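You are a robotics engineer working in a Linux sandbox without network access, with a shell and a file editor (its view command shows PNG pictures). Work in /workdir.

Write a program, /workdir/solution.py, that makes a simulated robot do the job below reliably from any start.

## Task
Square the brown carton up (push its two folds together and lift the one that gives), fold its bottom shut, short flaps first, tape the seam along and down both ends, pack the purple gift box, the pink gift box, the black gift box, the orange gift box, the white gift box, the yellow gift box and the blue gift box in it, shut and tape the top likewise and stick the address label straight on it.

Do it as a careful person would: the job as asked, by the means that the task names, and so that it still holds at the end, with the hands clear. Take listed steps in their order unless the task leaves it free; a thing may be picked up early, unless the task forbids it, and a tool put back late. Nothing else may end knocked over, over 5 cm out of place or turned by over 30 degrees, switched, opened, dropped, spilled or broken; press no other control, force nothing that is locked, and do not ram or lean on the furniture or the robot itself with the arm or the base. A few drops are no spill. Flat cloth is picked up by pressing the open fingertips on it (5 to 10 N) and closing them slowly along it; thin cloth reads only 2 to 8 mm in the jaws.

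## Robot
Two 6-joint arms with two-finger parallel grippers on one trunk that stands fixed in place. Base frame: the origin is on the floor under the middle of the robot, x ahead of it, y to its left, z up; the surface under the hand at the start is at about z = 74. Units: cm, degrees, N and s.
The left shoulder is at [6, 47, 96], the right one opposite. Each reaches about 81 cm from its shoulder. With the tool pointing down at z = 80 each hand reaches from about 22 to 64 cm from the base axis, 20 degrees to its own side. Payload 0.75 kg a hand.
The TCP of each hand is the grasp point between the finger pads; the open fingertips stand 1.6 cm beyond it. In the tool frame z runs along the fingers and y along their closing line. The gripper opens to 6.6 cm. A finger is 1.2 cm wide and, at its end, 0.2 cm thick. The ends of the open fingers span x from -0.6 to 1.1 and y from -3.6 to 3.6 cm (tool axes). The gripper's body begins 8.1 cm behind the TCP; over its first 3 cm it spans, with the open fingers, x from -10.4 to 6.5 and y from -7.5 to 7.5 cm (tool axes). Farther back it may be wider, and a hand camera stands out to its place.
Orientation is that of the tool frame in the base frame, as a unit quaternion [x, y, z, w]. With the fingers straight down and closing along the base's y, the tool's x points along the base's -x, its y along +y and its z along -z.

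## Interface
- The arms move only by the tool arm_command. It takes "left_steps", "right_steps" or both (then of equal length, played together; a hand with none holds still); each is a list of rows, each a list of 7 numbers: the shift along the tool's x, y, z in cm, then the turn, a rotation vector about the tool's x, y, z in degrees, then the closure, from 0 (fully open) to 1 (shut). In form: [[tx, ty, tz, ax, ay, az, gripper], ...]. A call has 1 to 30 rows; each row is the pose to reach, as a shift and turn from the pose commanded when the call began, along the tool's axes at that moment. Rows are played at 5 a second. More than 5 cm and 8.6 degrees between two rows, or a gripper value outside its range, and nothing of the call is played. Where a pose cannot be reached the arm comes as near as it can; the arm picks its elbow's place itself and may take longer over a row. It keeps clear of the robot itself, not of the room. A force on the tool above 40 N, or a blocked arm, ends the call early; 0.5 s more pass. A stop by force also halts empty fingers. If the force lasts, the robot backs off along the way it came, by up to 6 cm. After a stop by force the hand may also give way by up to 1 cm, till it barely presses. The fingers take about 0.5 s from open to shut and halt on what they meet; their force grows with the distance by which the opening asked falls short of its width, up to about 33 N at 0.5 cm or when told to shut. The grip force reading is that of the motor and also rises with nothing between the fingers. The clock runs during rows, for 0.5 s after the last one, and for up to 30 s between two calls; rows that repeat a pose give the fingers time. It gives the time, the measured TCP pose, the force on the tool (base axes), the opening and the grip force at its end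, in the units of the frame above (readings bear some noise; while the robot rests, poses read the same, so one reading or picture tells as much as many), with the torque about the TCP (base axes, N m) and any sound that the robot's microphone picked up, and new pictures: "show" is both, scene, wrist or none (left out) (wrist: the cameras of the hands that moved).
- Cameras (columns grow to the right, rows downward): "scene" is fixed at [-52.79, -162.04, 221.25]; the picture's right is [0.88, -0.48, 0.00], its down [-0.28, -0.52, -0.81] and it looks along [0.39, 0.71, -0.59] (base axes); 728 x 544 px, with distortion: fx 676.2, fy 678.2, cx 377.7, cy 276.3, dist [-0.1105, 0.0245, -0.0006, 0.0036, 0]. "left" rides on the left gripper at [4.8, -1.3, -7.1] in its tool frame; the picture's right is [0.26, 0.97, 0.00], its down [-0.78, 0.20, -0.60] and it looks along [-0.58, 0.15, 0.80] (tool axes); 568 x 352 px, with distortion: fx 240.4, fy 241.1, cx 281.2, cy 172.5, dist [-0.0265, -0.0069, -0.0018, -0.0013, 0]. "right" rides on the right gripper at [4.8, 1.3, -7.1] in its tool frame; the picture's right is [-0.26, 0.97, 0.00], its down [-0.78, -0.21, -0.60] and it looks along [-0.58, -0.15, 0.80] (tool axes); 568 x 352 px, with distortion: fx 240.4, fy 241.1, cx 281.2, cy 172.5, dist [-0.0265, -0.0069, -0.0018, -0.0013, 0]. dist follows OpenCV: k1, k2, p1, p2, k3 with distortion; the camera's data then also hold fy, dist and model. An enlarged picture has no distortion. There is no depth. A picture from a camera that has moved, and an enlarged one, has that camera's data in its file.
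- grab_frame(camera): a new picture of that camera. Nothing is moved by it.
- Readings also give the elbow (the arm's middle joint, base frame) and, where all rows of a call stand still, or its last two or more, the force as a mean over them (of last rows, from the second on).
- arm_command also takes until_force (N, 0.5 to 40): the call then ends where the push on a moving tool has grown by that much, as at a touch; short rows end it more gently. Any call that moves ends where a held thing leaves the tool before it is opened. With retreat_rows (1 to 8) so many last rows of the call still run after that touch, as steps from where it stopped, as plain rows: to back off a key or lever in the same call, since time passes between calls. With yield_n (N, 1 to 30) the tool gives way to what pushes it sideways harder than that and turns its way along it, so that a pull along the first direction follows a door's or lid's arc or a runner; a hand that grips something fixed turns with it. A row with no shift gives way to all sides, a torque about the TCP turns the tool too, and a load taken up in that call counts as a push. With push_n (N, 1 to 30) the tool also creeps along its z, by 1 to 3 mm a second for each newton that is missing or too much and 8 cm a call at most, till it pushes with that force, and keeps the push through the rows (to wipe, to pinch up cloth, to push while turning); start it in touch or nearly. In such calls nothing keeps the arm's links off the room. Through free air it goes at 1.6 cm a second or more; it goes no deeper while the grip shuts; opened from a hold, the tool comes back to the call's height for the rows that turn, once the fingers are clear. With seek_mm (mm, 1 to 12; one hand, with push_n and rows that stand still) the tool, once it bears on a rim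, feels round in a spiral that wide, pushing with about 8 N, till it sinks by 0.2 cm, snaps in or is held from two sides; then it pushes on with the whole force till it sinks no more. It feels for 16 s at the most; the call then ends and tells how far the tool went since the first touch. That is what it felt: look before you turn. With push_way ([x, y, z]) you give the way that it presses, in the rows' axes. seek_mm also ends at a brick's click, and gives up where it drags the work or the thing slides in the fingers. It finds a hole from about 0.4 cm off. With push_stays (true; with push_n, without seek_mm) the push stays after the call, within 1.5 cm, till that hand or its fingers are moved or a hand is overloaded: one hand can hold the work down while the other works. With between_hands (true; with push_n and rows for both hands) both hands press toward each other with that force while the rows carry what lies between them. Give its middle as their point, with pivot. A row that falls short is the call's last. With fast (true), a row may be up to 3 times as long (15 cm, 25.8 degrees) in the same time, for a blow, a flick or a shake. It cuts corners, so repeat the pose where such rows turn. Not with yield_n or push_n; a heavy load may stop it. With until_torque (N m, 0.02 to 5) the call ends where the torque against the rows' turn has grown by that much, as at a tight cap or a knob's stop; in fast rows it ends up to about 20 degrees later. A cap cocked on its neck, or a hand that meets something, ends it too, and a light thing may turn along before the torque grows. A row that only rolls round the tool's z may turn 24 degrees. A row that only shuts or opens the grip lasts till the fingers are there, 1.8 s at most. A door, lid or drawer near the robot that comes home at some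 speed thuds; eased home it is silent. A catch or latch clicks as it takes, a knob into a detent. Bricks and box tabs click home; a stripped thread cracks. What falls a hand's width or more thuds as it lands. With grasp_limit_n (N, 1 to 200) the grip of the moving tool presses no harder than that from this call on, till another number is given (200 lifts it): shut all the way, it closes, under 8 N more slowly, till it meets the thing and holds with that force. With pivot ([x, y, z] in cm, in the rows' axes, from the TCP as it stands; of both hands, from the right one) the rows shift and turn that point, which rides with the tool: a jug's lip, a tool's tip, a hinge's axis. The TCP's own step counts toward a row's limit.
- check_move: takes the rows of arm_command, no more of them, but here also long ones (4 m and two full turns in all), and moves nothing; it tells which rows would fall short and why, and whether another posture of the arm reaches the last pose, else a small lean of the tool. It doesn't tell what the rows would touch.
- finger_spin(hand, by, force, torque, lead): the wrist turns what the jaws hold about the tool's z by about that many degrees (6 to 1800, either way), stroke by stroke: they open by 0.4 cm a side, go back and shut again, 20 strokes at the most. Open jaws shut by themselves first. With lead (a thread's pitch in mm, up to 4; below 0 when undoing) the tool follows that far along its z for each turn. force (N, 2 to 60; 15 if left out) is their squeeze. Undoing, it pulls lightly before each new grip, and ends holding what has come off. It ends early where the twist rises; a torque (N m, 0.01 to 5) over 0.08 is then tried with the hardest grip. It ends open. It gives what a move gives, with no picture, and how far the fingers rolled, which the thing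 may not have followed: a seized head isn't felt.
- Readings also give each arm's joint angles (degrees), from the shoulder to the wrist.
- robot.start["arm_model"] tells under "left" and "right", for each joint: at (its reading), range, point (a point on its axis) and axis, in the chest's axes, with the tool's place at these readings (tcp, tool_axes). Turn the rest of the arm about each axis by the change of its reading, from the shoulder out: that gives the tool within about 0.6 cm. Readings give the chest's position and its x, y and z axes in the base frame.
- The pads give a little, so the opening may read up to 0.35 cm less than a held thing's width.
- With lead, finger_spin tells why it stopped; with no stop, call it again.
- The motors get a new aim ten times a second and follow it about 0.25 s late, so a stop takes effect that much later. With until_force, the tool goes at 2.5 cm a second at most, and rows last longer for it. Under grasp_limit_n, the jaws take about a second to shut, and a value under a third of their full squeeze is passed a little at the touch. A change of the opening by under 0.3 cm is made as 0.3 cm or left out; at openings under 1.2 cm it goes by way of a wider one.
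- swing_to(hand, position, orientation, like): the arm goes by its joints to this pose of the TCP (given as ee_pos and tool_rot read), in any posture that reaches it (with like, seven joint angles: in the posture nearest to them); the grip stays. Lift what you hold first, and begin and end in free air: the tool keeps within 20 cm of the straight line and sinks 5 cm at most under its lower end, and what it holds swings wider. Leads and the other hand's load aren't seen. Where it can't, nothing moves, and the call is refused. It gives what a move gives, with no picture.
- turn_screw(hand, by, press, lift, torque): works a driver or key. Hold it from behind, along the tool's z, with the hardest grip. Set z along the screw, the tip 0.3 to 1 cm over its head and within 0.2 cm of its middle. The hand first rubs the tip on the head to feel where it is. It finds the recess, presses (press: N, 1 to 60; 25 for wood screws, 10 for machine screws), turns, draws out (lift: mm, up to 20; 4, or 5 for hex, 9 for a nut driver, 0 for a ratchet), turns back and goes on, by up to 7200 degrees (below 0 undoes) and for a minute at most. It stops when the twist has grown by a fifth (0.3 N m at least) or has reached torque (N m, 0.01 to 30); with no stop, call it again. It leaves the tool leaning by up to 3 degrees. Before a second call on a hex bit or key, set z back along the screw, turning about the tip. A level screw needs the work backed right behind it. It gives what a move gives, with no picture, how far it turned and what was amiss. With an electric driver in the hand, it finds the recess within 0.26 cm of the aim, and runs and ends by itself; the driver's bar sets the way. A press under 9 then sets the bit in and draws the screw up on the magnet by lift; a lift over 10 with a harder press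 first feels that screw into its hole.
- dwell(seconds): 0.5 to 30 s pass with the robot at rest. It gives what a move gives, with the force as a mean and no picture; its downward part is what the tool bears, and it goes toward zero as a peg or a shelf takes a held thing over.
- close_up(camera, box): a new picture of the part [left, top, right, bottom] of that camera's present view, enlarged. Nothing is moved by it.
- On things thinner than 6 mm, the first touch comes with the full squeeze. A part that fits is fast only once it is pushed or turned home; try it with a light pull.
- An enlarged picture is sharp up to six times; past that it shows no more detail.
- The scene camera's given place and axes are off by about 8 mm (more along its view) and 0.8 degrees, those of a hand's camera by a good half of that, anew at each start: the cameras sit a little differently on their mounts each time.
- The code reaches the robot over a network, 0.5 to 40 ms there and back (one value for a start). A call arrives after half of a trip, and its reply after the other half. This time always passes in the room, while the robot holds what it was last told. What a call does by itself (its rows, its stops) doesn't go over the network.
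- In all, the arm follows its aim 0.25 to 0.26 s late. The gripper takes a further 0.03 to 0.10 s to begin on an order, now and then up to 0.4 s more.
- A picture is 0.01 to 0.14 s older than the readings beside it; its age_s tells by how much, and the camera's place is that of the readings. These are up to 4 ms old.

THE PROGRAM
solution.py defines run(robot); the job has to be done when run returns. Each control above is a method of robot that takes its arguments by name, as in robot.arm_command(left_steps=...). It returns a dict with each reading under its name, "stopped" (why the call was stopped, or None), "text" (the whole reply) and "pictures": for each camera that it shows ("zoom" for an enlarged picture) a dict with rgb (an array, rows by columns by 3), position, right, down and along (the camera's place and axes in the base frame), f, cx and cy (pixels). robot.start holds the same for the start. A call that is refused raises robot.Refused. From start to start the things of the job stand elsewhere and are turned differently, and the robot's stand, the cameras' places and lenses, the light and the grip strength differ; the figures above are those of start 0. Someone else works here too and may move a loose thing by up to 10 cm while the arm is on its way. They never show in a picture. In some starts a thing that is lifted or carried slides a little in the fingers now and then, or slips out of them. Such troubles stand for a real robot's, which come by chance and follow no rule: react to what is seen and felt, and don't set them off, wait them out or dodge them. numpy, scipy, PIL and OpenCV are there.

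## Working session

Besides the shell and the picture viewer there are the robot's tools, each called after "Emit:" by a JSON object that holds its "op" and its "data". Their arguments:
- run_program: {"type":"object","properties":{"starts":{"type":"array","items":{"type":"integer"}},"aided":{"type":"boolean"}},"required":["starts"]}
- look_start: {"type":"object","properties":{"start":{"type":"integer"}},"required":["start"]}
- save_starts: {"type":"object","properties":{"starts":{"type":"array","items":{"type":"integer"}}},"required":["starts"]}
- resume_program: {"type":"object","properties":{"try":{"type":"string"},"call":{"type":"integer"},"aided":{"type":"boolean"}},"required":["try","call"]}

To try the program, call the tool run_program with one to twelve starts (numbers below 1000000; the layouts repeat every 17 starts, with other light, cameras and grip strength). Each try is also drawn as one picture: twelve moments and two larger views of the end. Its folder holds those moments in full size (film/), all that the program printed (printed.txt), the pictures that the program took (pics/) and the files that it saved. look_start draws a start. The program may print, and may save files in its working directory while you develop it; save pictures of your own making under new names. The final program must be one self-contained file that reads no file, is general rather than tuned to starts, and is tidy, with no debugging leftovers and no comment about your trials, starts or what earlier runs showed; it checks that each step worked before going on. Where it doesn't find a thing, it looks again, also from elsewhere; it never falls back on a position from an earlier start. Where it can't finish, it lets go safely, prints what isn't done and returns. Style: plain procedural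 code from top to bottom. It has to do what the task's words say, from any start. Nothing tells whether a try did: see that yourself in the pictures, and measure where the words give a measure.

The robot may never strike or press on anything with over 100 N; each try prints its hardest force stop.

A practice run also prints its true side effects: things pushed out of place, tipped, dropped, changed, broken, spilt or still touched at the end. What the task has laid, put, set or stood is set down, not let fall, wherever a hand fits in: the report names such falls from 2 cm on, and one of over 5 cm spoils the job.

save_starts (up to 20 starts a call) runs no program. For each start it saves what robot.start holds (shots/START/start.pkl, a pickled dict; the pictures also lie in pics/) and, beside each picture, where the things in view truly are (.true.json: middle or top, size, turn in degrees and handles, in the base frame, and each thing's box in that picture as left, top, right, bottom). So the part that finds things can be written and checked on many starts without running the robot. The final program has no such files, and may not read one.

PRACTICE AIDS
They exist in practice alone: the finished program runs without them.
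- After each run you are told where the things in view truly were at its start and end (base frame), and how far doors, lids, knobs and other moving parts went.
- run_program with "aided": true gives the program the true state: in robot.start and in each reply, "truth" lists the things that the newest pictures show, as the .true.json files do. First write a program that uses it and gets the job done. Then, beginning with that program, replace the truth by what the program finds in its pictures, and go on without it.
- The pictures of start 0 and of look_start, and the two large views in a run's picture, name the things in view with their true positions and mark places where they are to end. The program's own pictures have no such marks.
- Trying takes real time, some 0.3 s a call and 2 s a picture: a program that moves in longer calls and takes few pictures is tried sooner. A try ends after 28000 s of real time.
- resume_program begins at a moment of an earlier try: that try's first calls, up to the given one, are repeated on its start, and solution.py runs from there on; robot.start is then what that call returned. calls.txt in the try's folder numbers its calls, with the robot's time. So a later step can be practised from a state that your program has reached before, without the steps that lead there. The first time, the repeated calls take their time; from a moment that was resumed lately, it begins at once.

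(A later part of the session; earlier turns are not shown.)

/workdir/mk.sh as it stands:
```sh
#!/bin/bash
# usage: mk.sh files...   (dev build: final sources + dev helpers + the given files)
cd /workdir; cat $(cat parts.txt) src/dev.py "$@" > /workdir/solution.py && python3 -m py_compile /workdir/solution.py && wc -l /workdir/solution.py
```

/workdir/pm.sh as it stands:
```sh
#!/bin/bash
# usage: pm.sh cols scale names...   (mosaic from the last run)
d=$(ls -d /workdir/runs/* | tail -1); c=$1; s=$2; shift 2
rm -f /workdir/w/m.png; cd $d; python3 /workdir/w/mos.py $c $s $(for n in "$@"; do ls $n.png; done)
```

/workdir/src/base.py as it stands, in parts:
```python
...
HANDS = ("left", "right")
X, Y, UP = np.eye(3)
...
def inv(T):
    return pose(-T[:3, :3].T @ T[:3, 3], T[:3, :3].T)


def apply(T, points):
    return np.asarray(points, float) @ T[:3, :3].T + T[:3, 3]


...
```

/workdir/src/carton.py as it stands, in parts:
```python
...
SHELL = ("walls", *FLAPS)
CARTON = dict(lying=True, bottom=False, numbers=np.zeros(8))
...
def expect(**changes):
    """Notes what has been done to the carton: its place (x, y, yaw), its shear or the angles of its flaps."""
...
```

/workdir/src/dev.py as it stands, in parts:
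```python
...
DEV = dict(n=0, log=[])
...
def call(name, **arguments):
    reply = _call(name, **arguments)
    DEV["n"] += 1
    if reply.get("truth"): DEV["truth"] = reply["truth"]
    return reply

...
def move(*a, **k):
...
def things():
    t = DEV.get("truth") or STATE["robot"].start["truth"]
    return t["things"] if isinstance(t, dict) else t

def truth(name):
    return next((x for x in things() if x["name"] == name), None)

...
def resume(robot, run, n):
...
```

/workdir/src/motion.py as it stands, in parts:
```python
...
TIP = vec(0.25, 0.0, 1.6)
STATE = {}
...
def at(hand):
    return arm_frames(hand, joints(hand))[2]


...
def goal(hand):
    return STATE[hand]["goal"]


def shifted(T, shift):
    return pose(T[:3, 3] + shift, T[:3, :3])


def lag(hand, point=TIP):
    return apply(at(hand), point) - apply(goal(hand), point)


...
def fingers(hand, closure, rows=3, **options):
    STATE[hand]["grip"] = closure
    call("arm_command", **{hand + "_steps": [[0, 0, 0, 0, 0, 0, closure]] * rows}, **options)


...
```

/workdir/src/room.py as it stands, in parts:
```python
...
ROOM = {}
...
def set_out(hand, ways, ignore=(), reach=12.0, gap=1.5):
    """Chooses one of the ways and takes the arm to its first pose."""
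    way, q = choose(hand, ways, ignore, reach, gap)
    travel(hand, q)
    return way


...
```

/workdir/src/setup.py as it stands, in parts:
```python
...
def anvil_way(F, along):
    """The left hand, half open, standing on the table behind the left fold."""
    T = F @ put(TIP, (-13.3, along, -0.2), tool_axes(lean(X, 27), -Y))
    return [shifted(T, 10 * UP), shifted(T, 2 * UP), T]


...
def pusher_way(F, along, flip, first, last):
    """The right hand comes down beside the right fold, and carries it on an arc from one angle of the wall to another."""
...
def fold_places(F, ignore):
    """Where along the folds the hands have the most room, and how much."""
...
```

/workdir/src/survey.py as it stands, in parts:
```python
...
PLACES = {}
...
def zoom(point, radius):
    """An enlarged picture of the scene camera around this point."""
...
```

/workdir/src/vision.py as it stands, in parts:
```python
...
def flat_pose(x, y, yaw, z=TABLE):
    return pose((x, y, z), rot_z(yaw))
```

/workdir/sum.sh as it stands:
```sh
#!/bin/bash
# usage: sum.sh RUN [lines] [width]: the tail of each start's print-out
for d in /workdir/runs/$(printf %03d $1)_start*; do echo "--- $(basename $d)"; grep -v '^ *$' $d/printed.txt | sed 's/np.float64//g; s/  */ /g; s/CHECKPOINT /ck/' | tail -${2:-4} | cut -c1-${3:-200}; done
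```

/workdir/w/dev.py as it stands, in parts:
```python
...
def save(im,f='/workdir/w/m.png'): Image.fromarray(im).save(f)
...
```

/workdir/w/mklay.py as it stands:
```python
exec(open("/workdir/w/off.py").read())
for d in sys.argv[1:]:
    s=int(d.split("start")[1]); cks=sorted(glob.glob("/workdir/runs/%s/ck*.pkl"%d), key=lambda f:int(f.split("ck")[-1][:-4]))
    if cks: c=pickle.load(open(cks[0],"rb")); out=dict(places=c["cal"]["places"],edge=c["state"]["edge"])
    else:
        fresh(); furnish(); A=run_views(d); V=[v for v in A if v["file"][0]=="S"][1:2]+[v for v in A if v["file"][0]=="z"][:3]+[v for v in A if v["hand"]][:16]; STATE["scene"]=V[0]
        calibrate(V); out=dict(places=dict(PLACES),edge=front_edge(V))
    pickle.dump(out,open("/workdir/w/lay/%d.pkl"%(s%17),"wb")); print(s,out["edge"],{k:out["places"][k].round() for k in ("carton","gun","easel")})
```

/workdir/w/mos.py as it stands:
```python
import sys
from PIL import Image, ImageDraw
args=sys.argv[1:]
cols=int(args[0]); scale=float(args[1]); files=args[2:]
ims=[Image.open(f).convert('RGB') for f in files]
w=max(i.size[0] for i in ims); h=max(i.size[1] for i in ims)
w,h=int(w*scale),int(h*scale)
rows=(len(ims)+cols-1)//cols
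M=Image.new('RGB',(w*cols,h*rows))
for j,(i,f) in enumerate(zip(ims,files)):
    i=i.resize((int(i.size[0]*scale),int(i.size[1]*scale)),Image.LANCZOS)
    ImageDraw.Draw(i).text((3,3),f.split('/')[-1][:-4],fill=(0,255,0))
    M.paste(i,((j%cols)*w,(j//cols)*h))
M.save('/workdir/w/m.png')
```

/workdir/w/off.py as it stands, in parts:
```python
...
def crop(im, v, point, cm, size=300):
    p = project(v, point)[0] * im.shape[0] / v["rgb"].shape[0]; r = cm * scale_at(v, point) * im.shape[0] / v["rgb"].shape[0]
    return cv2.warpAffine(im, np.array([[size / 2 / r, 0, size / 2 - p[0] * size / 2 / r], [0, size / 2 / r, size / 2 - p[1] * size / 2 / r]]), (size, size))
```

Emit:
{"op": "run_program", "data": {"starts": [0,1,2,3,5,6], "aided": true}}

```text
start 0: the program ran to its end; ended at 435 s after 277 calls; force stops 0; side effects: none; picture: runs/091_start0/film.png
truly, at the start (base frame, cm): brown carton middle [34.0, 2.7, 74.2], turned -77.0 degrees; purple gift box middle [23.3, 26.1, 75.9], turned -62.0 degrees; brown carton inside top [29.6, 1.6, 82.8], turned -77.0 degrees; pink gift box middle [35.6, 21.8, 75.9], turned -55.0 degrees; black gift box middle [25.1, 36.5, 75.9], turned -173.0 degrees; orange gift box middle [33.1, 44.6, 75.9], turned 172.0 degrees; white gift box middle [57.9, -38.8, 75.9], turned 178.0 degrees; yellow gift box middle [51.6, -47.1, 75.9], turned 105.0 degrees; blue gift box middle [41.3, -46.8, 75.9], turned -99.0 degrees; address label middle [48.1, 31.1, 81.5], turned -94.0 degrees; brown carton left top flap middle [41.9, 8.1, 74.9], turned to 0.0 degrees (shut 90.0, open 0.0); label feeder middle [50.7, 30.8, 77.7], turned -94.0 degrees; brown carton left wall middle [33.2, 6.1, 74.9], turned to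 2.0 degrees (shut 90.0, open 0.0); brown carton back wall middle [37.9, -13.9, 75.2], turned to 178.0 degrees (shut 90.0, open 0.0); brown carton front top flap middle [43.1, 4.8, 74.2], turned to 0.0 degrees (shut 90.0, open 0.0); brown carton back bottom flap middle [28.7, -16.0, 75.2], turned to 0.0 degrees (shut 90.0, open 0.0)
truly, at the end (base frame, cm): brown carton middle [43.0, 2.6, 79.2], turned -50.0 degrees; purple gift box middle [23.3, 26.1, 75.9], turned -62.0 degrees; brown carton inside top [36.3, -2.9, 74.8], turned -50.0 degrees; pink gift box middle [45.5, 48.2, 75.9], turned -89.0 degrees; black gift box middle [25.1, 36.5, 75.9], turned -173.0 degrees; orange gift box middle [33.1, 44.6, 75.9], turned 172.0 degrees; white gift box middle [57.9, -38.8, 75.9], turned 178.0 degrees; yellow gift box middle [51.6, -47.1, 75.9], turned 105.0 degrees; blue gift box middle [41.3, -46.8, 75.9], turned -99.0 degrees; address label middle [48.1, 31.1, 81.5], turned -94.0 degrees; brown carton left top flap middle [28.8, 6.1, 88.2], turned to 1.3 degrees (shut 90.0, open 0.0); brown carton left wall middle [28.7, 6.2, 79.2], turned to 87.7 degrees (shut 90.0, open 0.0); brown carton left bottom flap middle [31.6, 3.0, 75.1], turned to 97.7 degrees (shut 90.0, open 0.0); label feeder middle [50.7, 30.8, 77.7], turned -94.0 degrees; brown carton front top flap middle [45.3, 4.5, 87.4], turned to -44.1 degrees (shut 90.0, open 0.0); brown carton back top flap middle [27.6, -10.9, 87.4], turned to -45.1 degrees (shut 90.0, open 0.0)
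truly, parts that move: brown carton left top flap turns from 90 (shut) to 0 (open) degrees: 0 at the start, 0 to 2 on the way, 1.3 at the end; brown carton left wall turns from 90 (shut) to 0 (open) degrees: 2 at the start, 2 to 135 on the way, 87.7 at the end; brown carton back wall turns from 90 (shut) to 0 (open) degrees: 178 at the start, 45 to 178 on the way, 92.3 at the end; brown carton front top flap turns from 90 (shut) to 0 (open) degrees: 0 at the start, -78.9 to 0.9 on the way, -44.1 at the end; brown carton back bottom flap turns from 90 (shut) to 0 (open) degrees: 0 at the start, -5.4 to 90.6 on the way, 90.3 at the end; brown carton right bottom flap turns from 90 (shut) to 0 (open) degrees: -0 at the start, -0 to 162.9 on the way, 100.7 at the end; brown carton back top flap turns from 90 (shut) to 0 (open) degrees: 0 at the start, -80.4 to 0.7 on the way, -45.1 at the end; brown carton left bottom flap turns from 90 (shut) to 0 (open) degrees: 0 at the start, 0 to 162.4 on the way, 97.7 at the end

start 1: the program ran to its end; ended at 248 s after 143 calls; force stops 2, the hardest at 47 N; side effects: none; picture: runs/091_start1/film.png
truly, at the start (base frame, cm): purple gift box middle [39.5, 37.2, 75.9], turned 177.0 degrees; pink gift box middle [30.2, 45.6, 75.9], turned 7.0 degrees; black gift box middle [40.0, 18.0, 75.9], turned -179.0 degrees; orange gift box middle [39.1, 26.9, 75.9], turned -58.0 degrees; white gift box middle [36.0, -53.7, 75.9], turned 112.0 degrees; yellow gift box middle [46.6, -52.8, 75.9], turned 26.0 degrees; blue gift box middle [65.2, -34.3, 75.9], turned 8.0 degrees; address label middle [58.0, 26.2, 81.5], turned -123.0 degrees; brown carton back wall middle [41.1, -17.0, 75.2], turned to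 178.0 degrees (shut 90.0, open 0.0); brown carton back bottom flap middle [31.7, -17.3, 75.2], turned to 0.0 degrees (shut 90.0, open 0.0); brown carton right wall middle [41.2, -20.5, 74.5], turned to 2.0 degrees (shut 90.0, open 0.0); brown carton right bottom flap middle [32.3, -20.8, 74.5], turned to -0.0 degrees (shut 90.0, open 0.0); brown carton back top flap middle [50.5, -16.7, 75.2], turned to 0.0 degrees (shut 90.0, open 0.0); brown carton right top flap middle [50.2, -20.2, 74.5], turned to -0.0 degrees (shut 90.0, open 0.0); red tape gun middle [41.3, -39.7, 76.9], turned 7.0 degrees; brown carton front bottom flap middle [31.2, -0.3, 74.2], turned to 0.0 degrees (shut 90.0, open 0.0)
truly, at the end (base frame, cm): brown carton middle [32.3, -8.6, 87.6], turned -7.0 degrees; purple gift box middle [39.5, 37.2, 75.9], turned 177.0 degrees; brown carton inside top [33.4, 0.0, 92.1], turned -7.0 degrees; pink gift box middle [30.2, 45.6, 75.9], turned 7.0 degrees; black gift box middle [25.4, 20.4, 75.9], turned 125.0 degrees; orange gift box middle [39.1, 26.9, 75.9], turned -58.0 degrees; white gift box middle [36.0, -53.7, 75.9], turned 112.0 degrees; yellow gift box middle [46.6, -52.8, 75.9], turned 26.0 degrees; blue gift box middle [65.2, -34.3, 75.9], turned 8.0 degrees; address label middle [58.0, 26.2, 81.5], turned -123.0 degrees; brown carton front bottom flap middle [32.3, -8.5, 97.0], turned to 0.8 degrees (shut 90.0, open 0.0); brown carton back bottom flap middle [45.4, 2.8, 97.0], turned to -1.3 degrees (shut 90.0, open 0.0); brown carton right bottom flap middle [50.8, -4.6, 96.6], turned to 1.3 degrees (shut 90.0, open 0.0); brown carton left bottom flap middle [26.8, -1.2, 96.6], turned to -0.3 degrees (shut 90.0, open 0.0); brown carton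 back wall middle [45.4, 2.7, 87.6], turned to 132.6 degrees (shut 90.0, open 0.0); brown carton right wall middle [50.9, -4.6, 87.6], turned to 47.4 degrees (shut 90.0, open 0.0)
truly, parts that move: brown carton back wall turns from 90 (shut) to 0 (open) degrees: 178 at the start, 45 to 178 on the way, 132.6 at the end; brown carton back bottom flap turns from 90 (shut) to 0 (open) degrees: 0 at the start, -5.1 to 0 on the way, -1.3 at the end; brown carton right wall turns from 90 (shut) to 0 (open) degrees: 2 at the start, 2 to 135 on the way, 47.4 at the end; brown carton right bottom flap turns from 90 (shut) to 0 (open) degrees: -0 at the start, -0 to 2 on the way, 1.3 at the end; brown carton back top flap turns from 90 (shut) to 0 (open) degrees: 0 at the start, 0 to 0.1 on the way, 0.1 at the end; brown carton right top flap turns from 90 (shut) to 0 (open) degrees: -0 at the start, -0 to 0.1 on the way, 0.1 at the end; brown carton front bottom flap turns from 90 (shut) to 0 (open) degrees: 0 at the start, -4.2 to 1.2 on the way, 0.8 at the end; brown carton left wall turns from 90 (shut) to 0 (open) degrees: 2 at the start, 2 to 135 on the way, 47.4 at the end

start 2: the program ran to its end; ended at 259 s after 153 calls; force stops 2, the hardest at 60 N; side effects: order carton back bottom is still touched; order gun is still touched; picture: runs/091_start2/film.png
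truly, at the start (base frame, cm): brown carton middle [35.0, 10.5, 74.2], turned -87.0 degrees; purple gift box middle [31.8, 29.1, 75.9], turned -179.0 degrees; brown carton inside top [30.6, 10.3, 82.8], turned -87.0 degrees; pink gift box middle [31.4, 37.3, 75.9], turned -99.0 degrees; black gift box middle [55.4, 19.6, 75.9], turned -118.0 degrees; orange gift box middle [27.0, 49.0, 75.9], turned -161.0 degrees; white gift box middle [31.1, -44.7, 75.9], turned 70.0 degrees; yellow gift box middle [57.7, -18.4, 75.9], turned -91.0 degrees; blue gift box middle [53.0, -41.2, 75.9], turned -175.0 degrees; address label middle [44.8, 34.6, 81.5], turned -102.0 degrees; label feeder middle [47.4, 34.0, 77.7], turned -102.0 degrees; brown carton back bottom flap middle [26.5, -6.9, 75.2], turned to 0.0 degrees (shut 90.0, open 0.0); brown carton back wall middle [35.8, -6.5, 75.2], turned to 178.0 degrees (shut 90.0, open 0.0); brown carton right bottom flap middle [27.0, -10.4, 74.5], turned to -0.0 degrees (shut 90.0, open 0.0); brown carton right wall middle [36.0, -10.0, 74.5], turned to 2.0 degrees (shut 90.0, open 0.0); brown carton front bottom flap middle [25.7, 10.1, 74.2], turned to 0.0 degrees (shut 90.0, open 0.0)
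truly, at the end (base frame, cm): brown carton middle [34.6, -0.6, 89.4], turned -40.0 degrees; purple gift box middle [40.6, 50.1, 75.9], turned -175.0 degrees; brown carton inside top [39.6, 6.6, 93.8], turned -40.0 degrees; pink gift box middle [31.4, 37.3, 75.9], turned -99.0 degrees; black gift box middle [55.4, 19.6, 75.9], turned -118.0 degrees; orange gift box middle [27.0, 49.0, 75.9], turned -161.0 degrees; white gift box middle [31.1, -44.7, 75.9], turned 70.0 degrees; yellow gift box middle [57.7, -18.4, 75.9], turned -91.0 degrees; blue gift box middle [53.0, -41.2, 75.9], turned -175.0 degrees; address label middle [44.8, 34.6, 81.5], turned -102.0 degrees; brown carton left bottom flap middle [33.7, 11.3, 92.1], turned to 97.7 degrees (shut 90.0, open 0.0); brown carton left wall middle [31.0, 13.6, 87.4], turned to 88.7 degrees (shut 90.0, open 0.0); red tape gun middle [39.0, -11.2, 111.2], turned -163.0 degrees; brown carton back bottom flap middle [42.5, 9.9, 94.9], turned to 83.6 degrees (shut 90.0, open 0.0); brown carton back wall middle [46.0, 12.6, 89.4], turned to 91.3 degrees (shut 90.0, open 0.0); brown carton front bottom flap middle [35.8, 2.9, 97.0], turned to 53.4 degrees (shut 90.0, open 0.0)
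truly, parts that move: brown carton back bottom flap turns from 90 (shut) to 0 (open) degrees: 0 at the start, -5.2 to 90.6 on the way, 83.6 at the end; brown carton back wall turns from 90 (shut) to 0 (open) degrees: 178 at the start, 45 to 178 on the way, 91.3 at the end; brown carton right bottom flap turns from 90 (shut) to 0 (open) degrees: -0 at the start, -0 to 162.8 on the way, 98.1 at the end; brown carton right wall turns from 90 (shut) to 0 (open) degrees: 2 at the start, 2 to 135 on the way, 87.7 at the end; brown carton front bottom flap turns from 90 (shut) to 0 (open) degrees: 0 at the start, -1.5 to 90.6 on the way, 53.4 at the end; brown carton left bottom flap turns from 90 (shut) to 0 (open) degrees: 0 at the start, 0 to 162.2 on the way, 97.7 at the end; brown carton left wall turns from 90 (shut) to 0 (open) degrees: 2 at the start, 2 to 135 on the way, 88.7 at the end; brown carton left top flap turns from 90 (shut) to 0 (open) degrees: 0 at the start, 0 to 0 on the way, -0 at the end

start 3: the program ran to its end; ended at 262 s after 152 calls; force stops 1, the hardest at 63 N; side effects: order box on the floor; order carton back bottom is still touched; order gun is still touched; picture: runs/091_start3/film.png
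truly, at the start (base frame, cm): brown carton middle [44.7, 7.5, 74.2], turned -90.0 degrees; purple gift box middle [29.1, 28.2, 75.9], turned 43.0 degrees; brown carton inside top [40.2, 7.5, 82.8], turned -90.0 degrees; pink gift box middle [43.8, 35.4, 75.9], turned 57.0 degrees; black gift box middle [47.3, 26.9, 75.9], turned 132.0 degrees; orange gift box middle [38.2, 45.4, 75.9], turned -161.0 degrees; white gift box middle [40.8, -47.3, 75.9], turned -148.0 degrees; yellow gift box middle [50.3, -52.8, 75.9], turned 74.0 degrees; blue gift box middle [66.9, -32.2, 75.9], turned 7.0 degrees; address label middle [56.2, 31.0, 81.5], turned -90.0 degrees; label feeder middle [58.8, 31.0, 77.7], turned -90.0 degrees; brown carton back bottom flap middle [35.3, -9.5, 75.2], turned to 0.0 degrees (shut 90.0, open 0.0); brown carton right bottom flap middle [35.7, -13.0, 74.5], turned to -0.0 degrees (shut 90.0, open 0.0); brown carton left wall middle [44.7, 11.0, 74.9], turned to 2.0 degrees (shut 90.0, open 0.0); brown carton left bottom flap middle [35.7, 11.0, 74.9], turned to 0.0 degrees (shut 90.0, open 0.0); brown carton back wall middle [44.7, -9.5, 75.2], turned to 178.0 degrees (shut 90.0, open 0.0)
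truly, at the end (base frame, cm): brown carton middle [28.7, 26.1, 87.5], turned -74.0 degrees; purple gift box middle [29.8, 29.7, 2.6], turned 0.0 degrees; brown carton inside top [36.9, 28.4, 92.3], turned -74.0 degrees; orange gift box middle [38.2, 45.4, 75.9], turned -161.0 degrees; white gift box middle [40.8, -47.3, 75.9], turned -148.0 degrees; yellow gift box middle [50.3, -52.8, 75.9], turned 74.0 degrees; blue gift box middle [66.9, -32.2, 75.9], turned 7.0 degrees; address label middle [56.2, 31.0, 81.5], turned -90.0 degrees; brown carton right bottom flap middle [39.0, 21.0, 91.9], turned to 98.2 degrees (shut 90.0, open 0.0); brown carton front bottom flap middle [31.5, 26.9, 95.6], turned to 47.9 degrees (shut 90.0, open 0.0); brown carton back bottom flap middle [41.0, 30.0, 93.7], turned to 81.6 degrees (shut 90.0, open 0.0); brown carton right wall middle [40.5, 16.9, 87.9], turned to 90.9 degrees (shut 90.0, open 0.0); red tape gun middle [40.2, -10.8, 111.4], turned -162.0 degrees; brown carton back wall middle [45.3, 31.2, 88.2], turned to 89.1 degrees (shut 90.0, open 0.0); brown carton left bottom flap middle [34.7, 36.2, 91.9], turned to 97.8 degrees (shut 90.0, open 0.0); brown carton right top flap middle [40.8, 17.0, 78.9], turned to -1.0 degrees (shut 90.0, open 0.0)
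truly, parts that move: brown carton back bottom flap turns from 90 (shut) to 0 (open) degrees: 0 at the start, -5.1 to 90.6 on the way, 81.6 at the end; brown carton right bottom flap turns from 90 (shut) to 0 (open) degrees: -0 at the start, -0 to 163.3 on the way, 98.2 at the end; brown carton left wall turns from 90 (shut) to 0 (open) degrees: 2 at the start, 2 to 135 on the way, 87.7 at the end; brown carton left bottom flap turns from 90 (shut) to 0 (open) degrees: 0 at the start, 0 to 162.5 on the way, 97.8 at the end; brown carton back wall turns from 90 (shut) to 0 (open) degrees: 178 at the start, 45 to 178 on the way, 89.1 at the end; brown carton right wall turns from 90 (shut) to 0 (open) degrees: 2 at the start, 2 to 135 on the way, 90.9 at the end; brown carton front bottom flap turns from 90 (shut) to 0 (open) degrees: 0 at the start, -1.5 to 90.6 on the way, 47.9 at the end; brown carton back top flap turns from 90 (shut) to 0 (open) degrees: 0 at the start, 0 to 0 on the way, 0 at the end

start 5: the program ran to its end; ended at 119 s after 75 calls; force stops 0; side effects: none; picture: runs/091_start5/film.png
truly, at the start (base frame, cm): purple gift box middle [26.6, 20.2, 75.9], turned -87.0 degrees; brown carton inside top [35.2, 2.5, 82.8], turned -90.0 degrees; pink gift box middle [24.4, 28.7, 75.9], turned 148.0 degrees; black gift box middle [58.2, 0.0, 75.9], turned -158.0 degrees; orange gift box middle [38.0, 39.8, 75.9], turned -177.0 degrees; white gift box middle [43.0, -51.0, 75.9], turned -14.0 degrees; yellow gift box middle [32.4, -56.6, 75.9], turned 162.0 degrees; blue gift box middle [55.4, -55.3, 75.9], turned 118.0 degrees; address label middle [51.2, 26.0, 81.5], turned -90.0 degrees; brown carton left bottom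 flap middle [30.7, 6.0, 74.9], turned to 0.0 degrees (shut 90.0, open 0.0); brown carton left wall middle [39.7, 6.0, 74.9], turned to 2.0 degrees (shut 90.0, open 0.0); brown carton front bottom flap middle [30.3, 2.5, 74.2], turned to 0.0 degrees (shut 90.0, open 0.0); brown carton left top flap middle [48.7, 6.0, 74.9], turned to 0.0 degrees (shut 90.0, open 0.0); brown carton front top flap middle [49.1, 2.5, 74.2], turned to 0.0 degrees (shut 90.0, open 0.0); brown carton back bottom flap middle [30.3, -14.5, 75.2], turned to 0.0 degrees (shut 90.0, open 0.0); brown carton back wall middle [39.7, -14.5, 75.2], turned to 178.0 degrees (shut 90.0, open 0.0)
truly, at the end (base frame, cm): purple gift box middle [26.6, 20.2, 75.9], turned -87.0 degrees; brown carton inside top [34.7, -1.9, 82.8], turned -97.0 degrees; pink gift box middle [24.4, 28.7, 75.9], turned 148.0 degrees; black gift box middle [58.2, 0.0, 75.9], turned -158.0 degrees; orange gift box middle [38.0, 39.8, 75.9], turned -177.0 degrees; white gift box middle [43.0, -51.0, 75.9], turned -14.0 degrees; yellow gift box middle [32.4, -56.6, 75.9], turned 162.0 degrees; blue gift box middle [55.4, -55.3, 75.9], turned 118.0 degrees; address label middle [51.2, 26.0, 81.5], turned -90.0 degrees; brown carton back wall middle [37.9, -12.6, 88.1], turned to 126.9 degrees (shut 90.0, open 0.0); brown carton back top flap middle [47.2, -13.7, 88.1], turned to 0.0 degrees (shut 90.0, open 0.0); brown carton back bottom flap middle [28.6, -11.5, 88.1], turned to 0.0 degrees (shut 90.0, open 0.0); brown carton right top flap middle [46.0, -20.6, 81.0], turned to 0.0 degrees (shut 90.0, open 0.0); brown carton left wall middle [39.9, 4.6, 81.3], turned to 53.1 degrees (shut 90.0, open 0.0); brown carton right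 bottom flap middle [28.2, -18.5, 81.0], turned to 0.0 degrees (shut 90.0, open 0.0); brown carton left top flap middle [48.8, 3.5, 81.3], turned to -0.0 degrees (shut 90.0, open 0.0)
truly, parts that move: brown carton left bottom flap turns from 90 (shut) to 0 (open) degrees: 0 at the start, 0 to 1.4 on the way, 1.1 at the end; brown carton left wall turns from 90 (shut) to 0 (open) degrees: 2 at the start, 2 to 129 on the way, 53.1 at the end; brown carton front bottom flap turns from 90 (shut) to 0 (open) degrees: 0 at the start, 0 to 0 on the way, 0 at the end; brown carton left top flap turns from 90 (shut) to 0 (open) degrees: 0 at the start, 0 to 0 on the way, -0 at the end; brown carton front top flap turns from 90 (shut) to 0 (open) degrees: 0 at the start, 0 to 0 on the way, 0 at the end; brown carton back bottom flap turns from 90 (shut) to 0 (open) degrees: 0 at the start, 0 to 0 on the way, 0 at the end; brown carton back wall turns from 90 (shut) to 0 (open) degrees: 178 at the start, 51 to 178 on the way, 126.9 at the end; brown carton back top flap turns from 90 (shut) to 0 (open) degrees: 0 at the start, 0 to 0 on the way, 0 at the end

start 6: the program ran to its end; ended at 251 s after 145 calls; force stops 2, the hardest at 56 N; side effects: order carton front bottom is still touched; order carton right bottom is still touched; picture: runs/091_start6/film.png
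truly, at the start (base frame, cm): purple gift box middle [32.7, 23.0, 75.9], turned -93.0 degrees; pink gift box middle [33.0, 36.4, 75.9], turned -125.0 degrees; black gift box middle [45.3, 20.3, 75.9], turned -109.0 degrees; orange gift box middle [41.0, 36.2, 75.9], turned 102.0 degrees; white gift box middle [66.3, -52.6, 75.9], turned 94.0 degrees; yellow gift box middle [50.9, -59.0, 75.9], turned -167.0 degrees; blue gift box middle [47.9, -50.2, 75.9], turned 120.0 degrees; address label middle [56.2, 26.0, 81.5], turned -90.0 degrees; brown carton left bottom flap middle [35.7, 6.0, 74.9], turned to 0.0 degrees (shut 90.0, open 0.0); brown carton right wall middle [44.7, -18.0, 74.5], turned to 2.0 degrees (shut 90.0, open 0.0); brown carton back wall middle [44.7, -14.5, 75.2], turned to 178.0 degrees (shut 90.0, open 0.0); brown carton right bottom flap middle [35.7, -18.0, 74.5], turned to -0.0 degrees (shut 90.0, open 0.0); brown carton front bottom flap middle [35.3, 2.5, 74.2], turned to 0.0 degrees (shut 90.0, open 0.0); brown carton back bottom flap middle [35.3, -14.5, 75.2], turned to 0.0 degrees (shut 90.0, open 0.0); red tape gun middle [45.6, -37.6, 76.9], turned 2.0 degrees; brown carton left wall middle [44.7, 6.0, 74.9], turned to 2.0 degrees (shut 90.0, open 0.0)
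truly, at the end (base frame, cm): brown carton middle [44.7, -7.2, 112.0], turned -128.0 degrees; purple gift box middle [32.7, 23.0, 75.9], turned -93.0 degrees; pink gift box middle [33.0, 36.4, 75.9], turned -125.0 degrees; black gift box middle [52.1, 42.2, 75.9], turned 174.0 degrees; orange gift box middle [41.0, 36.2, 75.9], turned 102.0 degrees; white gift box middle [66.3, -52.6, 75.9], turned 94.0 degrees; yellow gift box middle [50.9, -59.0, 75.9], turned -167.0 degrees; blue gift box middle [47.9, -50.2, 75.9], turned 120.0 degrees; address label middle [56.2, 26.0, 81.5], turned -90.0 degrees; brown carton right bottom flap middle [43.1, -27.2, 108.6], turned to 8.7 degrees (shut 90.0, open 0.0); brown carton right wall middle [40.1, -22.1, 101.8], turned to 52.7 degrees (shut 90.0, open 0.0); brown carton front bottom flap middle [45.0, -11.5, 119.8], turned to -37.0 degrees (shut 90.0, open 0.0); brown carton back bottom flap middle [52.3, -25.1, 107.5], turned to -3.8 degrees (shut 90.0, open 0.0); brown carton back wall middle [49.6, -19.4, 100.6], turned to 127.3 degrees (shut 90.0, open 0.0); brown carton front top flap middle [42.2, -1.7, 104.9], turned to 0.8 degrees (shut 90.0, open 0.0); brown carton right top flap middle [37.6, -16.8, 95.1], turned to -1.2 degrees (shut 90.0, open 0.0)
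truly, parts that move: brown carton left bottom flap turns from 90 (shut) to 0 (open) degrees: 0 at the start, -0.1 to 19.6 on the way, 8.6 at the end; brown carton right wall turns from 90 (shut) to 0 (open) degrees: 2 at the start, 2 to 129.4 on the way, 52.7 at the end; brown carton back wall turns from 90 (shut) to 0 (open) degrees: 178 at the start, 50.6 to 178 on the way, 127.3 at the end; brown carton right bottom flap turns from 90 (shut) to 0 (open) degrees: -0 at the start, -0 to 17.3 on the way, 8.7 at the end; brown carton front bottom flap turns from 90 (shut) to 0 (open) degrees: 0 at the start, -37.7 to 1.2 on the way, -37 at the end; brown carton back bottom flap turns from 90 (shut) to 0 (open) degrees: 0 at the start, -15.1 to 0.1 on the way, -3.8 at the end; brown carton left wall turns from 90 (shut) to 0 (open) degrees: 2 at the start, 2 to 129.4 on the way, 26.6 at the end; brown carton right top flap turns from 90 (shut) to 0 (open) degrees: -0 at the start, -1.2 to -0 on the way, -1.2 at the end
```

```bash
cd /workdir; ./sum.sh 91 14 210; for s in 1 2 3 5 6; do python3 w/mklay.py 091_start$s; done
```

```text
--- 091_start0
glance [ 36.3 -2. -50.8 1.1 92. 91.1 106.8 107.5] 0.52
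gun [139.1 1.4 1.3 -0.7 -2.5] 0.6
inspect [ 36.4 -2.3 -48.5 2.2 87.9 88.5 106.5 107.3] [(0.57)]
tape [0.55 0.54 0.55 0.55 0.55 0.55 0.54 0.54 0. 0. 0.23 0. ]
tape [0.55 0.54 0.55 0.55 0.55 0.55 0.54 0.54 0.57 0.49 0.23 0. ]
tape [0.55 0.54 0.55 0.55 0.55 0.55 0.54 0.54 0.57 0.49 0.34 0.34]
== 5 tape_shut t=318 ck196
inspect [ 41. -3.2 -89.8 -1.3 0.5 1.4 0.8 0.4] [(0.61), (0.15)]
== 6 tip_over t=340 ck210
inspect [ 36.9 -3. -50.6 -2.4 0.7 -1.2 2. -0. ] [(0.74), (0.23)]
== 7 stand_up t=366 ck225
inspect [ 36.6 -3.4 -50.3 -2.1 -45.2 -43. 0.8 -0.5] [(0.74)]
TROUBLE 275 could not pick up the purple gift box ['whole', 'pack_all', 'pack', 'take_gift']
ck275
--- 091_start1
 vs truth: fee 0.5 -0.2 0; gun 0.1 -0.4 -0; pur 0.4 -0.1 -0; pin 0.5 -0.1 -0; bla 0.3 -0.2 -1; ora 0.3 -0.2 -1; whi -0.1 -0.4 -1; yel -0.1 -0.5 -1; blu 0.1 -0.5 -0; car 0.3 -0.3 -0
== 0 lay_ready t=76 ck63
inspect [ 40.3 -5.6 -94.4 33.6 0.4 3.1 5.1 0.5] [(0.64)]
inspect [ 39.6 -11.3 -98.6 -2.7 2. 0.6 1.4 -0.4] [(0.63)]
== 1 square t=172 ck98
inspect [ 36.5 -1.7 -53.4 2. 4.1 -1.6 -0.4 0. ] [(0.55), (0.14)]
== 2 stand_up t=200 ck114
stopped: stopped in row 3 (right hand): the force on the tool passed its limit at 47 N (the readings are from after the stop); the commanded pose is now the measured one
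stopped: stopped in row 4 (right hand): the force on the tool passed its limit at 41 N (the readings are from after the stop); the commanded pose is now the measured one
inspect [ 37. -1. -59.9 -0.6 4.8 -2.8 104.1 1.2] [(0.15)]
inspect [ 39.4 2.6 -35.4 2.7 1.4 -2.8 87.3 0.5] [(0.25)]
inspect [ 54.3 -10.5 -48.6 0.2 4.5 -1. 37.4 74.6] [(0.18)]
TROUBLE 142 the carton is not as it should be ['whole', 'crease_short_flaps', 'inspect']
ck142
--- 091_start2
== 0 lay_ready t=77 ck65
stopped: stopped in row 9 (right hand): the force on the tool passed its limit at 40 N (the readings are from after the stop); the commanded pose is now the measured one
inspect [ 35.7 4.6 -90.5 -2.5 -0.4 -1.1 -3.1 0.1] [(0.64)]
== 1 square t=128 ck84
inspect [ 35.9 -2.2 -48.5 2.9 -0.1 -1.6 -0.8 -1.4] [(0.57), (0.24)]
== 2 stand_up t=155 ck101
inspect [ 36.1 -2.2 -50.6 1.9 0.4 -3.3 105.1 106.3] [(0.62)]
== 3 crease_short_flaps t=187 ck115
== 4 fold_long_flaps t=209 ck124
gun [142.3 0.6 0.6 0. -1. ] 0.51
glance [ 36.4 -1.6 -51.6 2.3 91.3 90.8 105.4 106.3] 0.71
glance [ 37.9 -4.1 -42.1 1.2 91.3 92.5 105.2 106.2] 0.18
TROUBLE 152 the left arm met something on its way ['whole', 'tape_shut', 'tape_seam', 'tape_right_end', 'set_out', 'travel', 'glide']
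ck152
--- 091_start3
 vs truth: fee 0.2 -0.4 -0; pur 0.1 -0.2 -1; pin 0.2 -0.3 -0; bla 0.0 -0.3 -0; ora 0.2 -0.2 -1; whi -0.5 -0.4 -1; yel -0.5 -0.5 -1; blu -0.4 -0.6 -1; car -0.0 -0.4 -1
== 0 lay_ready t=79 ck65
inspect [ 44.3 3.2 -91.7 -2. 0.3 2.3 2.7 0.5] [(0.73)]
== 1 square t=130 ck83
inspect [ 36.6 -1.6 -49.7 3.5 0.4 -0.4 -1.1 -0.3] [(0.67), (0.17)]
== 2 stand_up t=158 ck100
inspect [ 36.5 -1.4 -49.9 1.9 -1.5 0.6 106. 106.2] [(0.73)]
== 3 crease_short_flaps t=190 ck114
== 4 fold_long_flaps t=212 ck123
gun [143.8 1.1 1.6 -0.3 -0.2] 0.69
glance [ 36.5 -0.9 -51.1 2.7 89.6 90.6 106.3 106.3] 0.56
glance [ 37.1 -2.3 -41.7 3. 89.6 89.5 106. 106.1] 0.15
TROUBLE 151 the left arm met something on its way ['whole', 'tape_shut', 'tape_seam', 'tape_right_end', 'set_out', 'travel', 'glide']
ck151
--- 091_start5
ck42
 vs truth: fee 0.8 -0.1 -0; gun 0.5 -0.1 0; pur 0.7 -0.1 -1; pin 0.7 -0.1 -0; bla 0.6 -0.2 1; ora 0.8 -0.1 -1; whi 0.4 -0.2 -0; yel 0.4 -0.2 -0; blu 0.4 -0.3 -1; car 0.7 -0.1 -0
== 0 lay_ready t=59 ck47
inspect [ 36.5 -3.1 -90.4 27.7 -11. 2.8 -0.6 1.8] [(0.29)]
inspect [ 41.2 7.9 -98.3 33.4 0.9 -1. -5.4 2. ] [(0.22)]
inspect [ 54.1 11.4 -72.4 -0.9 -3.2 1.6 -4.9 -3.2] [(0.16)]
TROUBLE 74 the carton is not as it should be ['whole', 'square', 'inspect']
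ck74
--- 091_start6
 vs truth: fee -0.2 -0.4 -0; pur -0.3 -0.3 0; pin -0.3 -0.3 0; bla -0.3 -0.4 -0; ora -0.3 -0.3 0; whi -0.8 -0.5 -0; yel -0.9 -0.6 0; blu -0.7 -0.4 -1; car -0.4 -0.4 -0
== 0 lay_ready t=81 ck66
inspect [ 44.1 -3. -97.6 18. 0. -0.4 6.8 3.2] [(0.76)]
inspect [ 41.6 -9.5 -106.5 8.7 0.3 0. 7.7 2.5] [(0.65)]
== 1 square t=176 ck100
inspect [ 36.9 -2.8 -49.7 11.8 2. -0.6 8. -0.3] [(0.59), (0.16)]
== 2 stand_up t=204 ck116
stopped: stopped in row 6 (right hand): the force on the tool passed its limit at 45 N (the readings are from after the stop) (hand on the other arm); the commanded pose is now the measured one
stopped: stopped in row 4 (right hand): the force on the tool passed its limit at 56 N (the readings are from after the stop) (hand on the other arm); the commanded pose is now the measured one
inspect [ 39.2 -0.9 -45.2 -2. 0.1 0.3 83.9 -1.8] [(0.18)]
inspect [ 37.5 7.8 -33.7 2.3 -0.2 2.8 67.6 63.4] [(0.17)]
inspect [ 48.2 -18.5 -55.9 -0.3 2.8 0.3 108.5 0.8] [(0.13)]
TROUBLE 144 the carton is not as it should be ['whole', 'crease_short_flaps', 'inspect']
ck144
1 20.0 {'carton': array([ 41.,  -0., -88.]), 'gun': array([ 41., -40.,   7.]), 'easel': array([65., -8.,  3.])}
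2 21.0 {'carton': array([ 36.,  10., -88.]), 'gun': array([ 47., -30.,   0.]), 'easel': array([66., -1., -2.])}
3 24.5 {'carton': array([ 45.,   7., -91.]), 'gun': array([ 45., -33.,   2.]), 'easel': array([69., -8., -0.])}
5 20.5 {'carton': array([ 40.,   2., -90.]), 'gun': array([ 41., -38.,   2.]), 'easel': array([ 65., -12.,  -0.])}
6 24.5 {'carton': array([ 44.,   2., -90.]), 'gun': array([ 45., -38.,   2.]), 'easel': array([ 69., -12.,  -1.])}
```

```bash
cd /workdir; cat > w/film.py <<'E'
"""film.py RUN_startS cols scale [indices]: frames of the film"""
import sys, glob
from PIL import Image, ImageDraw
fs = sorted(glob.glob("/workdir/runs/%s/film/*" % sys.argv[1])); print([f.split("/")[-1] for f in fs])
E
python3 w/film.py 091_start5; cd runs; ls 091_start5/*.png 091_start6/*.png | sed 's/091_start//; s/.png//' | tr '\n' ' '; sed -n 48,76p 091_start5/calls.txt | tr '\n' ';'
```

```text
['00_0s.png', '01_10s.png', '02_17s.png', '03_28s.png', '04_41s.png', '05_56s.png', '06_68s.png', '07_73s.png', '08_99s.png', '09_110s.png', '10_116s.png', '11_119s.png']
5/S000 5/S003 5/film 5/l008 5/l010 5/l012 5/l014 5/l016 5/l018 5/l020 5/l022 5/l044 5/l061 5/l066 5/l071 5/r025 5/r027 5/r029 5/r031 5/r033 5/r035 5/r037 5/r039 5/r046 5/r063 5/r068 5/r073 5/s075 5/z004 5/z005 5/z006 5/z047 5/z064 5/z069 5/z074 6/S000 6/S003 6/film 6/l008 6/l010 6/l012 6/l014 6/l016 6/l018 6/l020 6/l022 6/l045 6/l052 6/l056 6/l060 6/l066 6/l081 6/l097 6/l113 6/l131 6/l136 6/l141 6/r025 6/r027 6/r029 6/r031 6/r033 6/r035 6/r037 6/r039 6/r047 6/r083 6/r099 6/r115 6/r133 6/r138 6/r143 6/s145 6/z004 6/z005 6/z006 6/z048 6/z084 6/z100 6/z116 6/z134 6/z139 6/z144 48 62.1 s arm_command;49 63.2 s arm_command;50 65.5 s swing_to;51 66.5 s swing_to;52 67.8 s arm_command;53 69.4 s arm_command;54 70.5 s arm_command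;55 72.9 s arm_command;56 78.0 s arm_command;57 98.5 s dwell;58 100.5 s arm_command;59 102.2 s arm_command;60 104.2 s swing_to;61 104.3 s grab_frame;62 105.8 s swing_to;63 105.9 s grab_frame;64 106.0 s close_up;65 108.7 s swing_to;66 108.7 s grab_frame;67 109.9 s swing_to;68 109.9 s grab_frame;69 110.1 s close_up;70 114.0 s swing_to;71 114.0 s grab_frame;72 115.7 s swing_to;73 115.7 s grab_frame;74 115.9 s close_up;75 118.6 s grab_frame;
```

View /workdir/runs/091_start5/film.png

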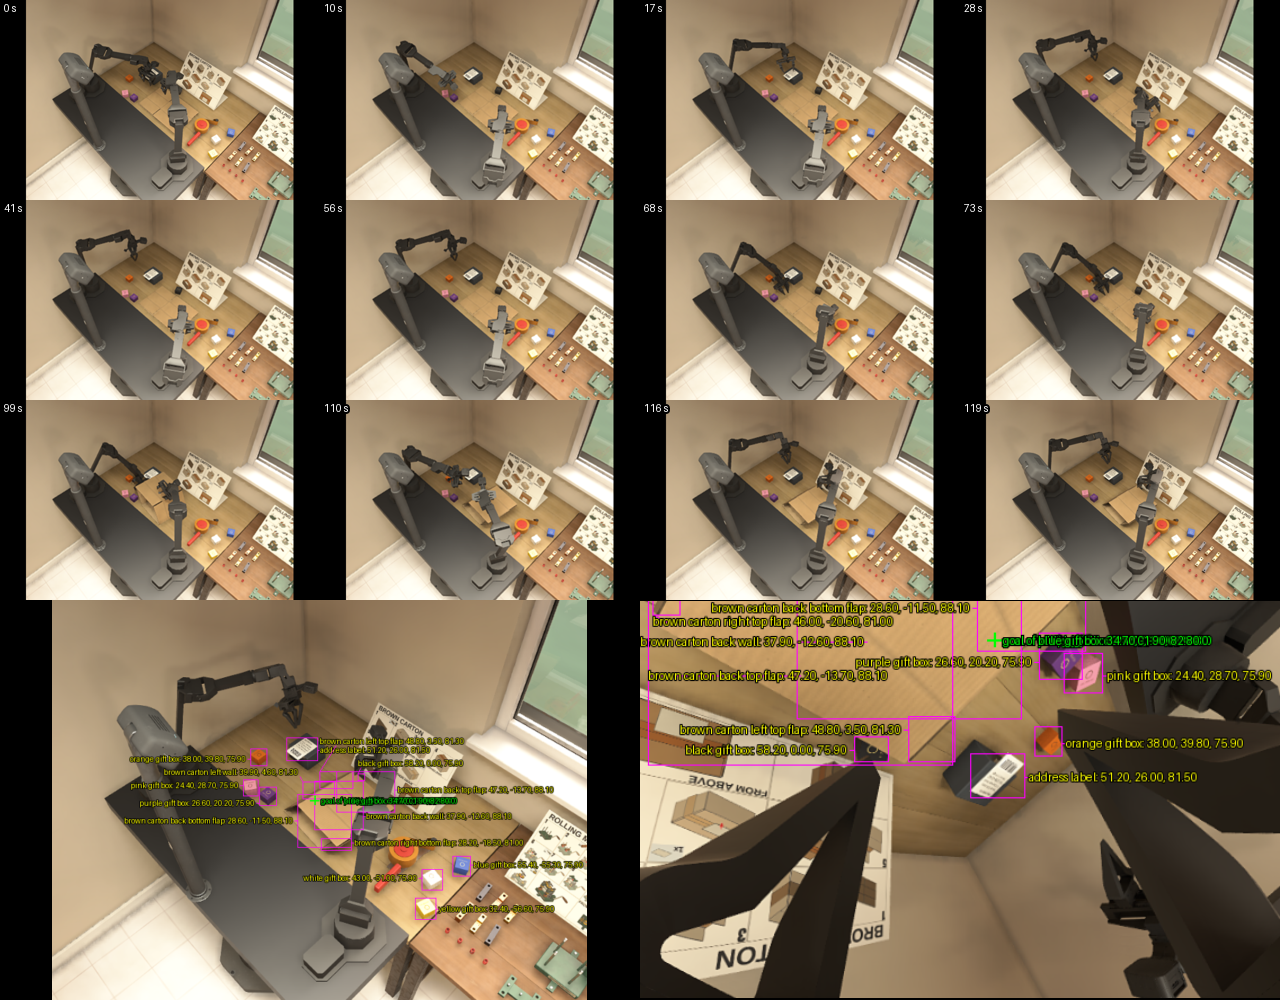

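```bash
cd /workdir; cat > w/film.py <<'E'
"""film.py cols scale box RUN_startS:idx,idx ...: frames of the film; box = l,t,r,b in shares"""
import sys, glob
from PIL import Image, ImageDraw
cols, scale, box = int(sys.argv[1]), float(sys.argv[2]), [float(v) for v in sys.argv[3].split(",")]
ims = []
for a in sys.argv[4:]:
    d, idx = a.split(":"); fs = sorted(glob.glob("/workdir/runs/%s/film/*" % d))
    for i in idx.split(","):
        im = Image.open(fs[int(i)]).convert("RGB"); w, h = im.size
        im = im.crop((int(box[0] * w), int(box[1] * h), int(box[2] * w), int(box[3] * h))); im = im.resize((int(im.width * scale), int(im.height * scale)), Image.BICUBIC)
        ImageDraw.Draw(im).text((2, 2), d[4:] + " " + fs[int(i)].split("/")[-1], fill=(0, 255, 0)); ims.append(im)
w, h = ims[0].size; W = Image.new("RGB", (w * cols, h * -(-len(ims) // cols)))
for k, im in enumerate(ims): W.paste(im, (w * (k % cols), h * (k // cols)))
W.save("/workdir/w/m.png")
E
ls runs/091_start1/film runs/091_start6/film | tr '\n' ' '; grep dwell runs/091_start[16]/calls.txt | tr '\n' ' '; cat > w/e52.py <<'E'

def trial(robot):
    s = int(os.getcwd().split("start")[-1]); resume(robot, 91, {5: 47, 1: 63, 6: 66}[s])
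    expect(place=PLACES.pop("carton"), shear=88.0); del ROOM["carton"]
    F, ignore = flat_pose(*CARTON["numbers"][:3]), (*SHELL, "table")
    def tell():
        zoom(apply(F, (3, 0, 8)), 24); w = [x for x in things() if "now" in x and "wall" in x["name"]][:1]; t = truth("brown carton inside")
        I = inv(F); print(DEV["n"], "L", apply(I @ at("left"), TIP).round(1), "R", apply(I @ at("right"), TIP).round(1), (I[:3, :3] @ lag("right")).round(1), (I[:3, :3] @ STATE["reply"]["right_wrist_force"]).round(), w and min(w[0]["now"], 180 - w[0]["now"]) , w and (w[0]["name"][13], w[0]["now"]), t and (apply(I, t["top"])[:2].round(1) + (0, 4.5), t["yaw"]))
    fingers("left", 0.5); fingers("right", 0.0)
    along = fold_places(F, (*ignore, *HANDS))[1]; print(along, CARTON["numbers"][:3])
    left = set_out("left", [anvil_way(F, np.clip(along, -3, 3))], (*ignore, "right"), gap=1.0)
    right = set_out("right", [pusher_way(F, along, flip, 2, 100) for flip in (1, -1)], (*ignore, "left"), gap=1.0)
    move(left[1], right[1]); move(left[2], shifted(right[2], -1.2 * UP), cm=0.7)
    error = lag("right")[2] - 0.5; right = [shifted(T, error * UP) for T in right]
    move(right=right[2], cm=0.5); move(right=right[3], cm=0.7); tell()
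    for k in range(4, 27, 4): move(right=right[k:k + 4]); tell()
    call("dwell", seconds=20); tell()
    move(right=[shifted(goal("right"), F[:3, :3] @ shift) for shift in ((4, 0, 1), (10, 0, 4), (10, 0, 9))]); tell()
E
./mk.sh w/e52.py
```

```text
runs/091_start1/film: 00_0s.png 01_17s.png 02_28s.png 03_55s.png 04_68s.png 05_84s.png 06_115s.png 07_142s.png 08_173s.png 09_204s.png 10_229s.png 11_248s.png  runs/091_start6/film: 00_0s.png 01_17s.png 02_28s.png 03_56s.png 04_70s.png 05_86s.png 06_102s.png 07_138s.png 08_168s.png 09_201s.png 10_229s.png 11_251s.png runs/091_start1/calls.txt:73 115.1 s dwell runs/091_start1/calls.txt:90 162.6 s dwell runs/091_start1/calls.txt:124 226.1 s dwell runs/091_start6/calls.txt:77 122.1 s dwell runs/091_start6/calls.txt:93 168.1 s dwell runs/091_start6/calls.txt:126 229.2 s dwell 2204 /workdir/solution.py
```

Emit:
{"op": "resume_program", "data": {"try": "091_start5", "call": 47, "aided": true}}

```text
start 5: the program ran to its end; ended at 104 s after 25 calls; force stops 0; side effects: none; picture: runs/092_start5/film.png
truly, at the start (base frame, cm): purple gift box middle [26.6, 20.2, 75.9], turned -87.0 degrees; brown carton inside top [35.2, 2.5, 82.8], turned -90.0 degrees; pink gift box middle [24.4, 28.7, 75.9], turned 148.0 degrees; black gift box middle [58.2, 0.0, 75.9], turned -158.0 degrees; orange gift box middle [38.0, 39.8, 75.9], turned -177.0 degrees; white gift box middle [43.0, -51.0, 75.9], turned -14.0 degrees; yellow gift box middle [32.4, -56.6, 75.9], turned 162.0 degrees; blue gift box middle [55.4, -55.3, 75.9], turned 118.0 degrees; address label middle [51.2, 26.0, 81.5], turned -90.0 degrees; brown carton left bottom flap middle [30.7, 6.0, 74.9], turned to 0.0 degrees (shut 90.0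, open 0.0); brown carton left wall middle [39.7, 6.0, 74.9], turned to 2.0 degrees (shut 90.0, open 0.0); brown carton front bottom flap middle [30.3, 2.5, 74.2], turned to 0.0 degrees (shut 90.0, open 0.0); brown carton left top flap middle [48.7, 6.0, 74.9], turned to 0.0 degrees (shut 90.0, open 0.0); brown carton front top flap middle [49.1, 2.5, 74.2], turned to 0.0 degrees (shut 90.0, open 0.0); brown carton back bottom flap middle [30.3, -14.5, 75.2], turned to 0.0 degrees (shut 90.0, open 0.0); brown carton back wall middle [39.7, -14.5, 75.2], turned to 178.0 degrees (shut 90.0, open 0.0)
truly, at the end (base frame, cm): purple gift box middle [26.6, 20.2, 75.9], turned -87.0 degrees; brown carton inside top [34.2, -2.0, 82.8], turned -98.0 degrees; pink gift box middle [24.4, 28.7, 75.9], turned 148.0 degrees; black gift box middle [58.2, 0.0, 75.9], turned -158.0 degrees; orange gift box middle [38.0, 39.8, 75.9], turned -177.0 degrees; white gift box middle [43.0, -51.0, 75.9], turned -14.0 degrees; yellow gift box middle [32.4, -56.6, 75.9], turned 162.0 degrees; blue gift box middle [55.4, -55.3, 75.9], turned 118.0 degrees; address label middle [51.2, 26.0, 81.5], turned -90.0 degrees; brown carton back wall middle [37.3, -12.3, 88.4], turned to 125.3 degrees (shut 90.0, open 0.0); brown carton left wall middle [39.6, 4.6, 81.4], turned to 54.7 degrees (shut 90.0, open 0.0); brown carton left bottom flap middle [30.7, 5.7, 81.4], turned to 1.1 degrees (shut 90.0, open 0.0); brown carton back bottom flap middle [28.0, -11.0, 88.4], turned to 0.0 degrees (shut 90.0, open 0.0); brown carton back top flap middle [46.6, -13.5, 88.4], turned to 0.0 degrees (shut 90.0, open 0.0); brown carton left top flap middle [48.5, 3.4, 81.4], turned to -0.0 degrees (shut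 90.0, open 0.0); label feeder middle [53.8, 26.0, 77.7], turned -90.0 degrees
truly, parts that move: brown carton left bottom flap turns from 90 (shut) to 0 (open) degrees: 0 at the start, 0 to 3.2 on the way, 1.1 at the end; brown carton left wall turns from 90 (shut) to 0 (open) degrees: 2 at the start, 2 to 127.8 on the way, 54.7 at the end; brown carton front bottom flap turns from 90 (shut) to 0 (open) degrees: 0 at the start, 0 to 1.1 on the way, 1.1 at the end; brown carton left top flap turns from 90 (shut) to 0 (open) degrees: 0 at the start, 0 to 0 on the way, -0 at the end; brown carton front top flap turns from 90 (shut) to 0 (open) degrees: 0 at the start, 0 to 0 on the way, 0 at the end; brown carton back bottom flap turns from 90 (shut) to 0 (open) degrees: 0 at the start, 0 to 0 on the way, 0 at the end; brown carton back wall turns from 90 (shut) to 0 (open) degrees: 178 at the start, 52.2 to 178 on the way, 125.3 at the end; brown carton back top flap turns from 90 (shut) to 0 (open) degrees: 0 at the start, 0 to 0 on the way, 0 at the end
```

```bash
cd /workdir; ./pm.sh 4 0.45 'z*'
```

```text
(no output)
```

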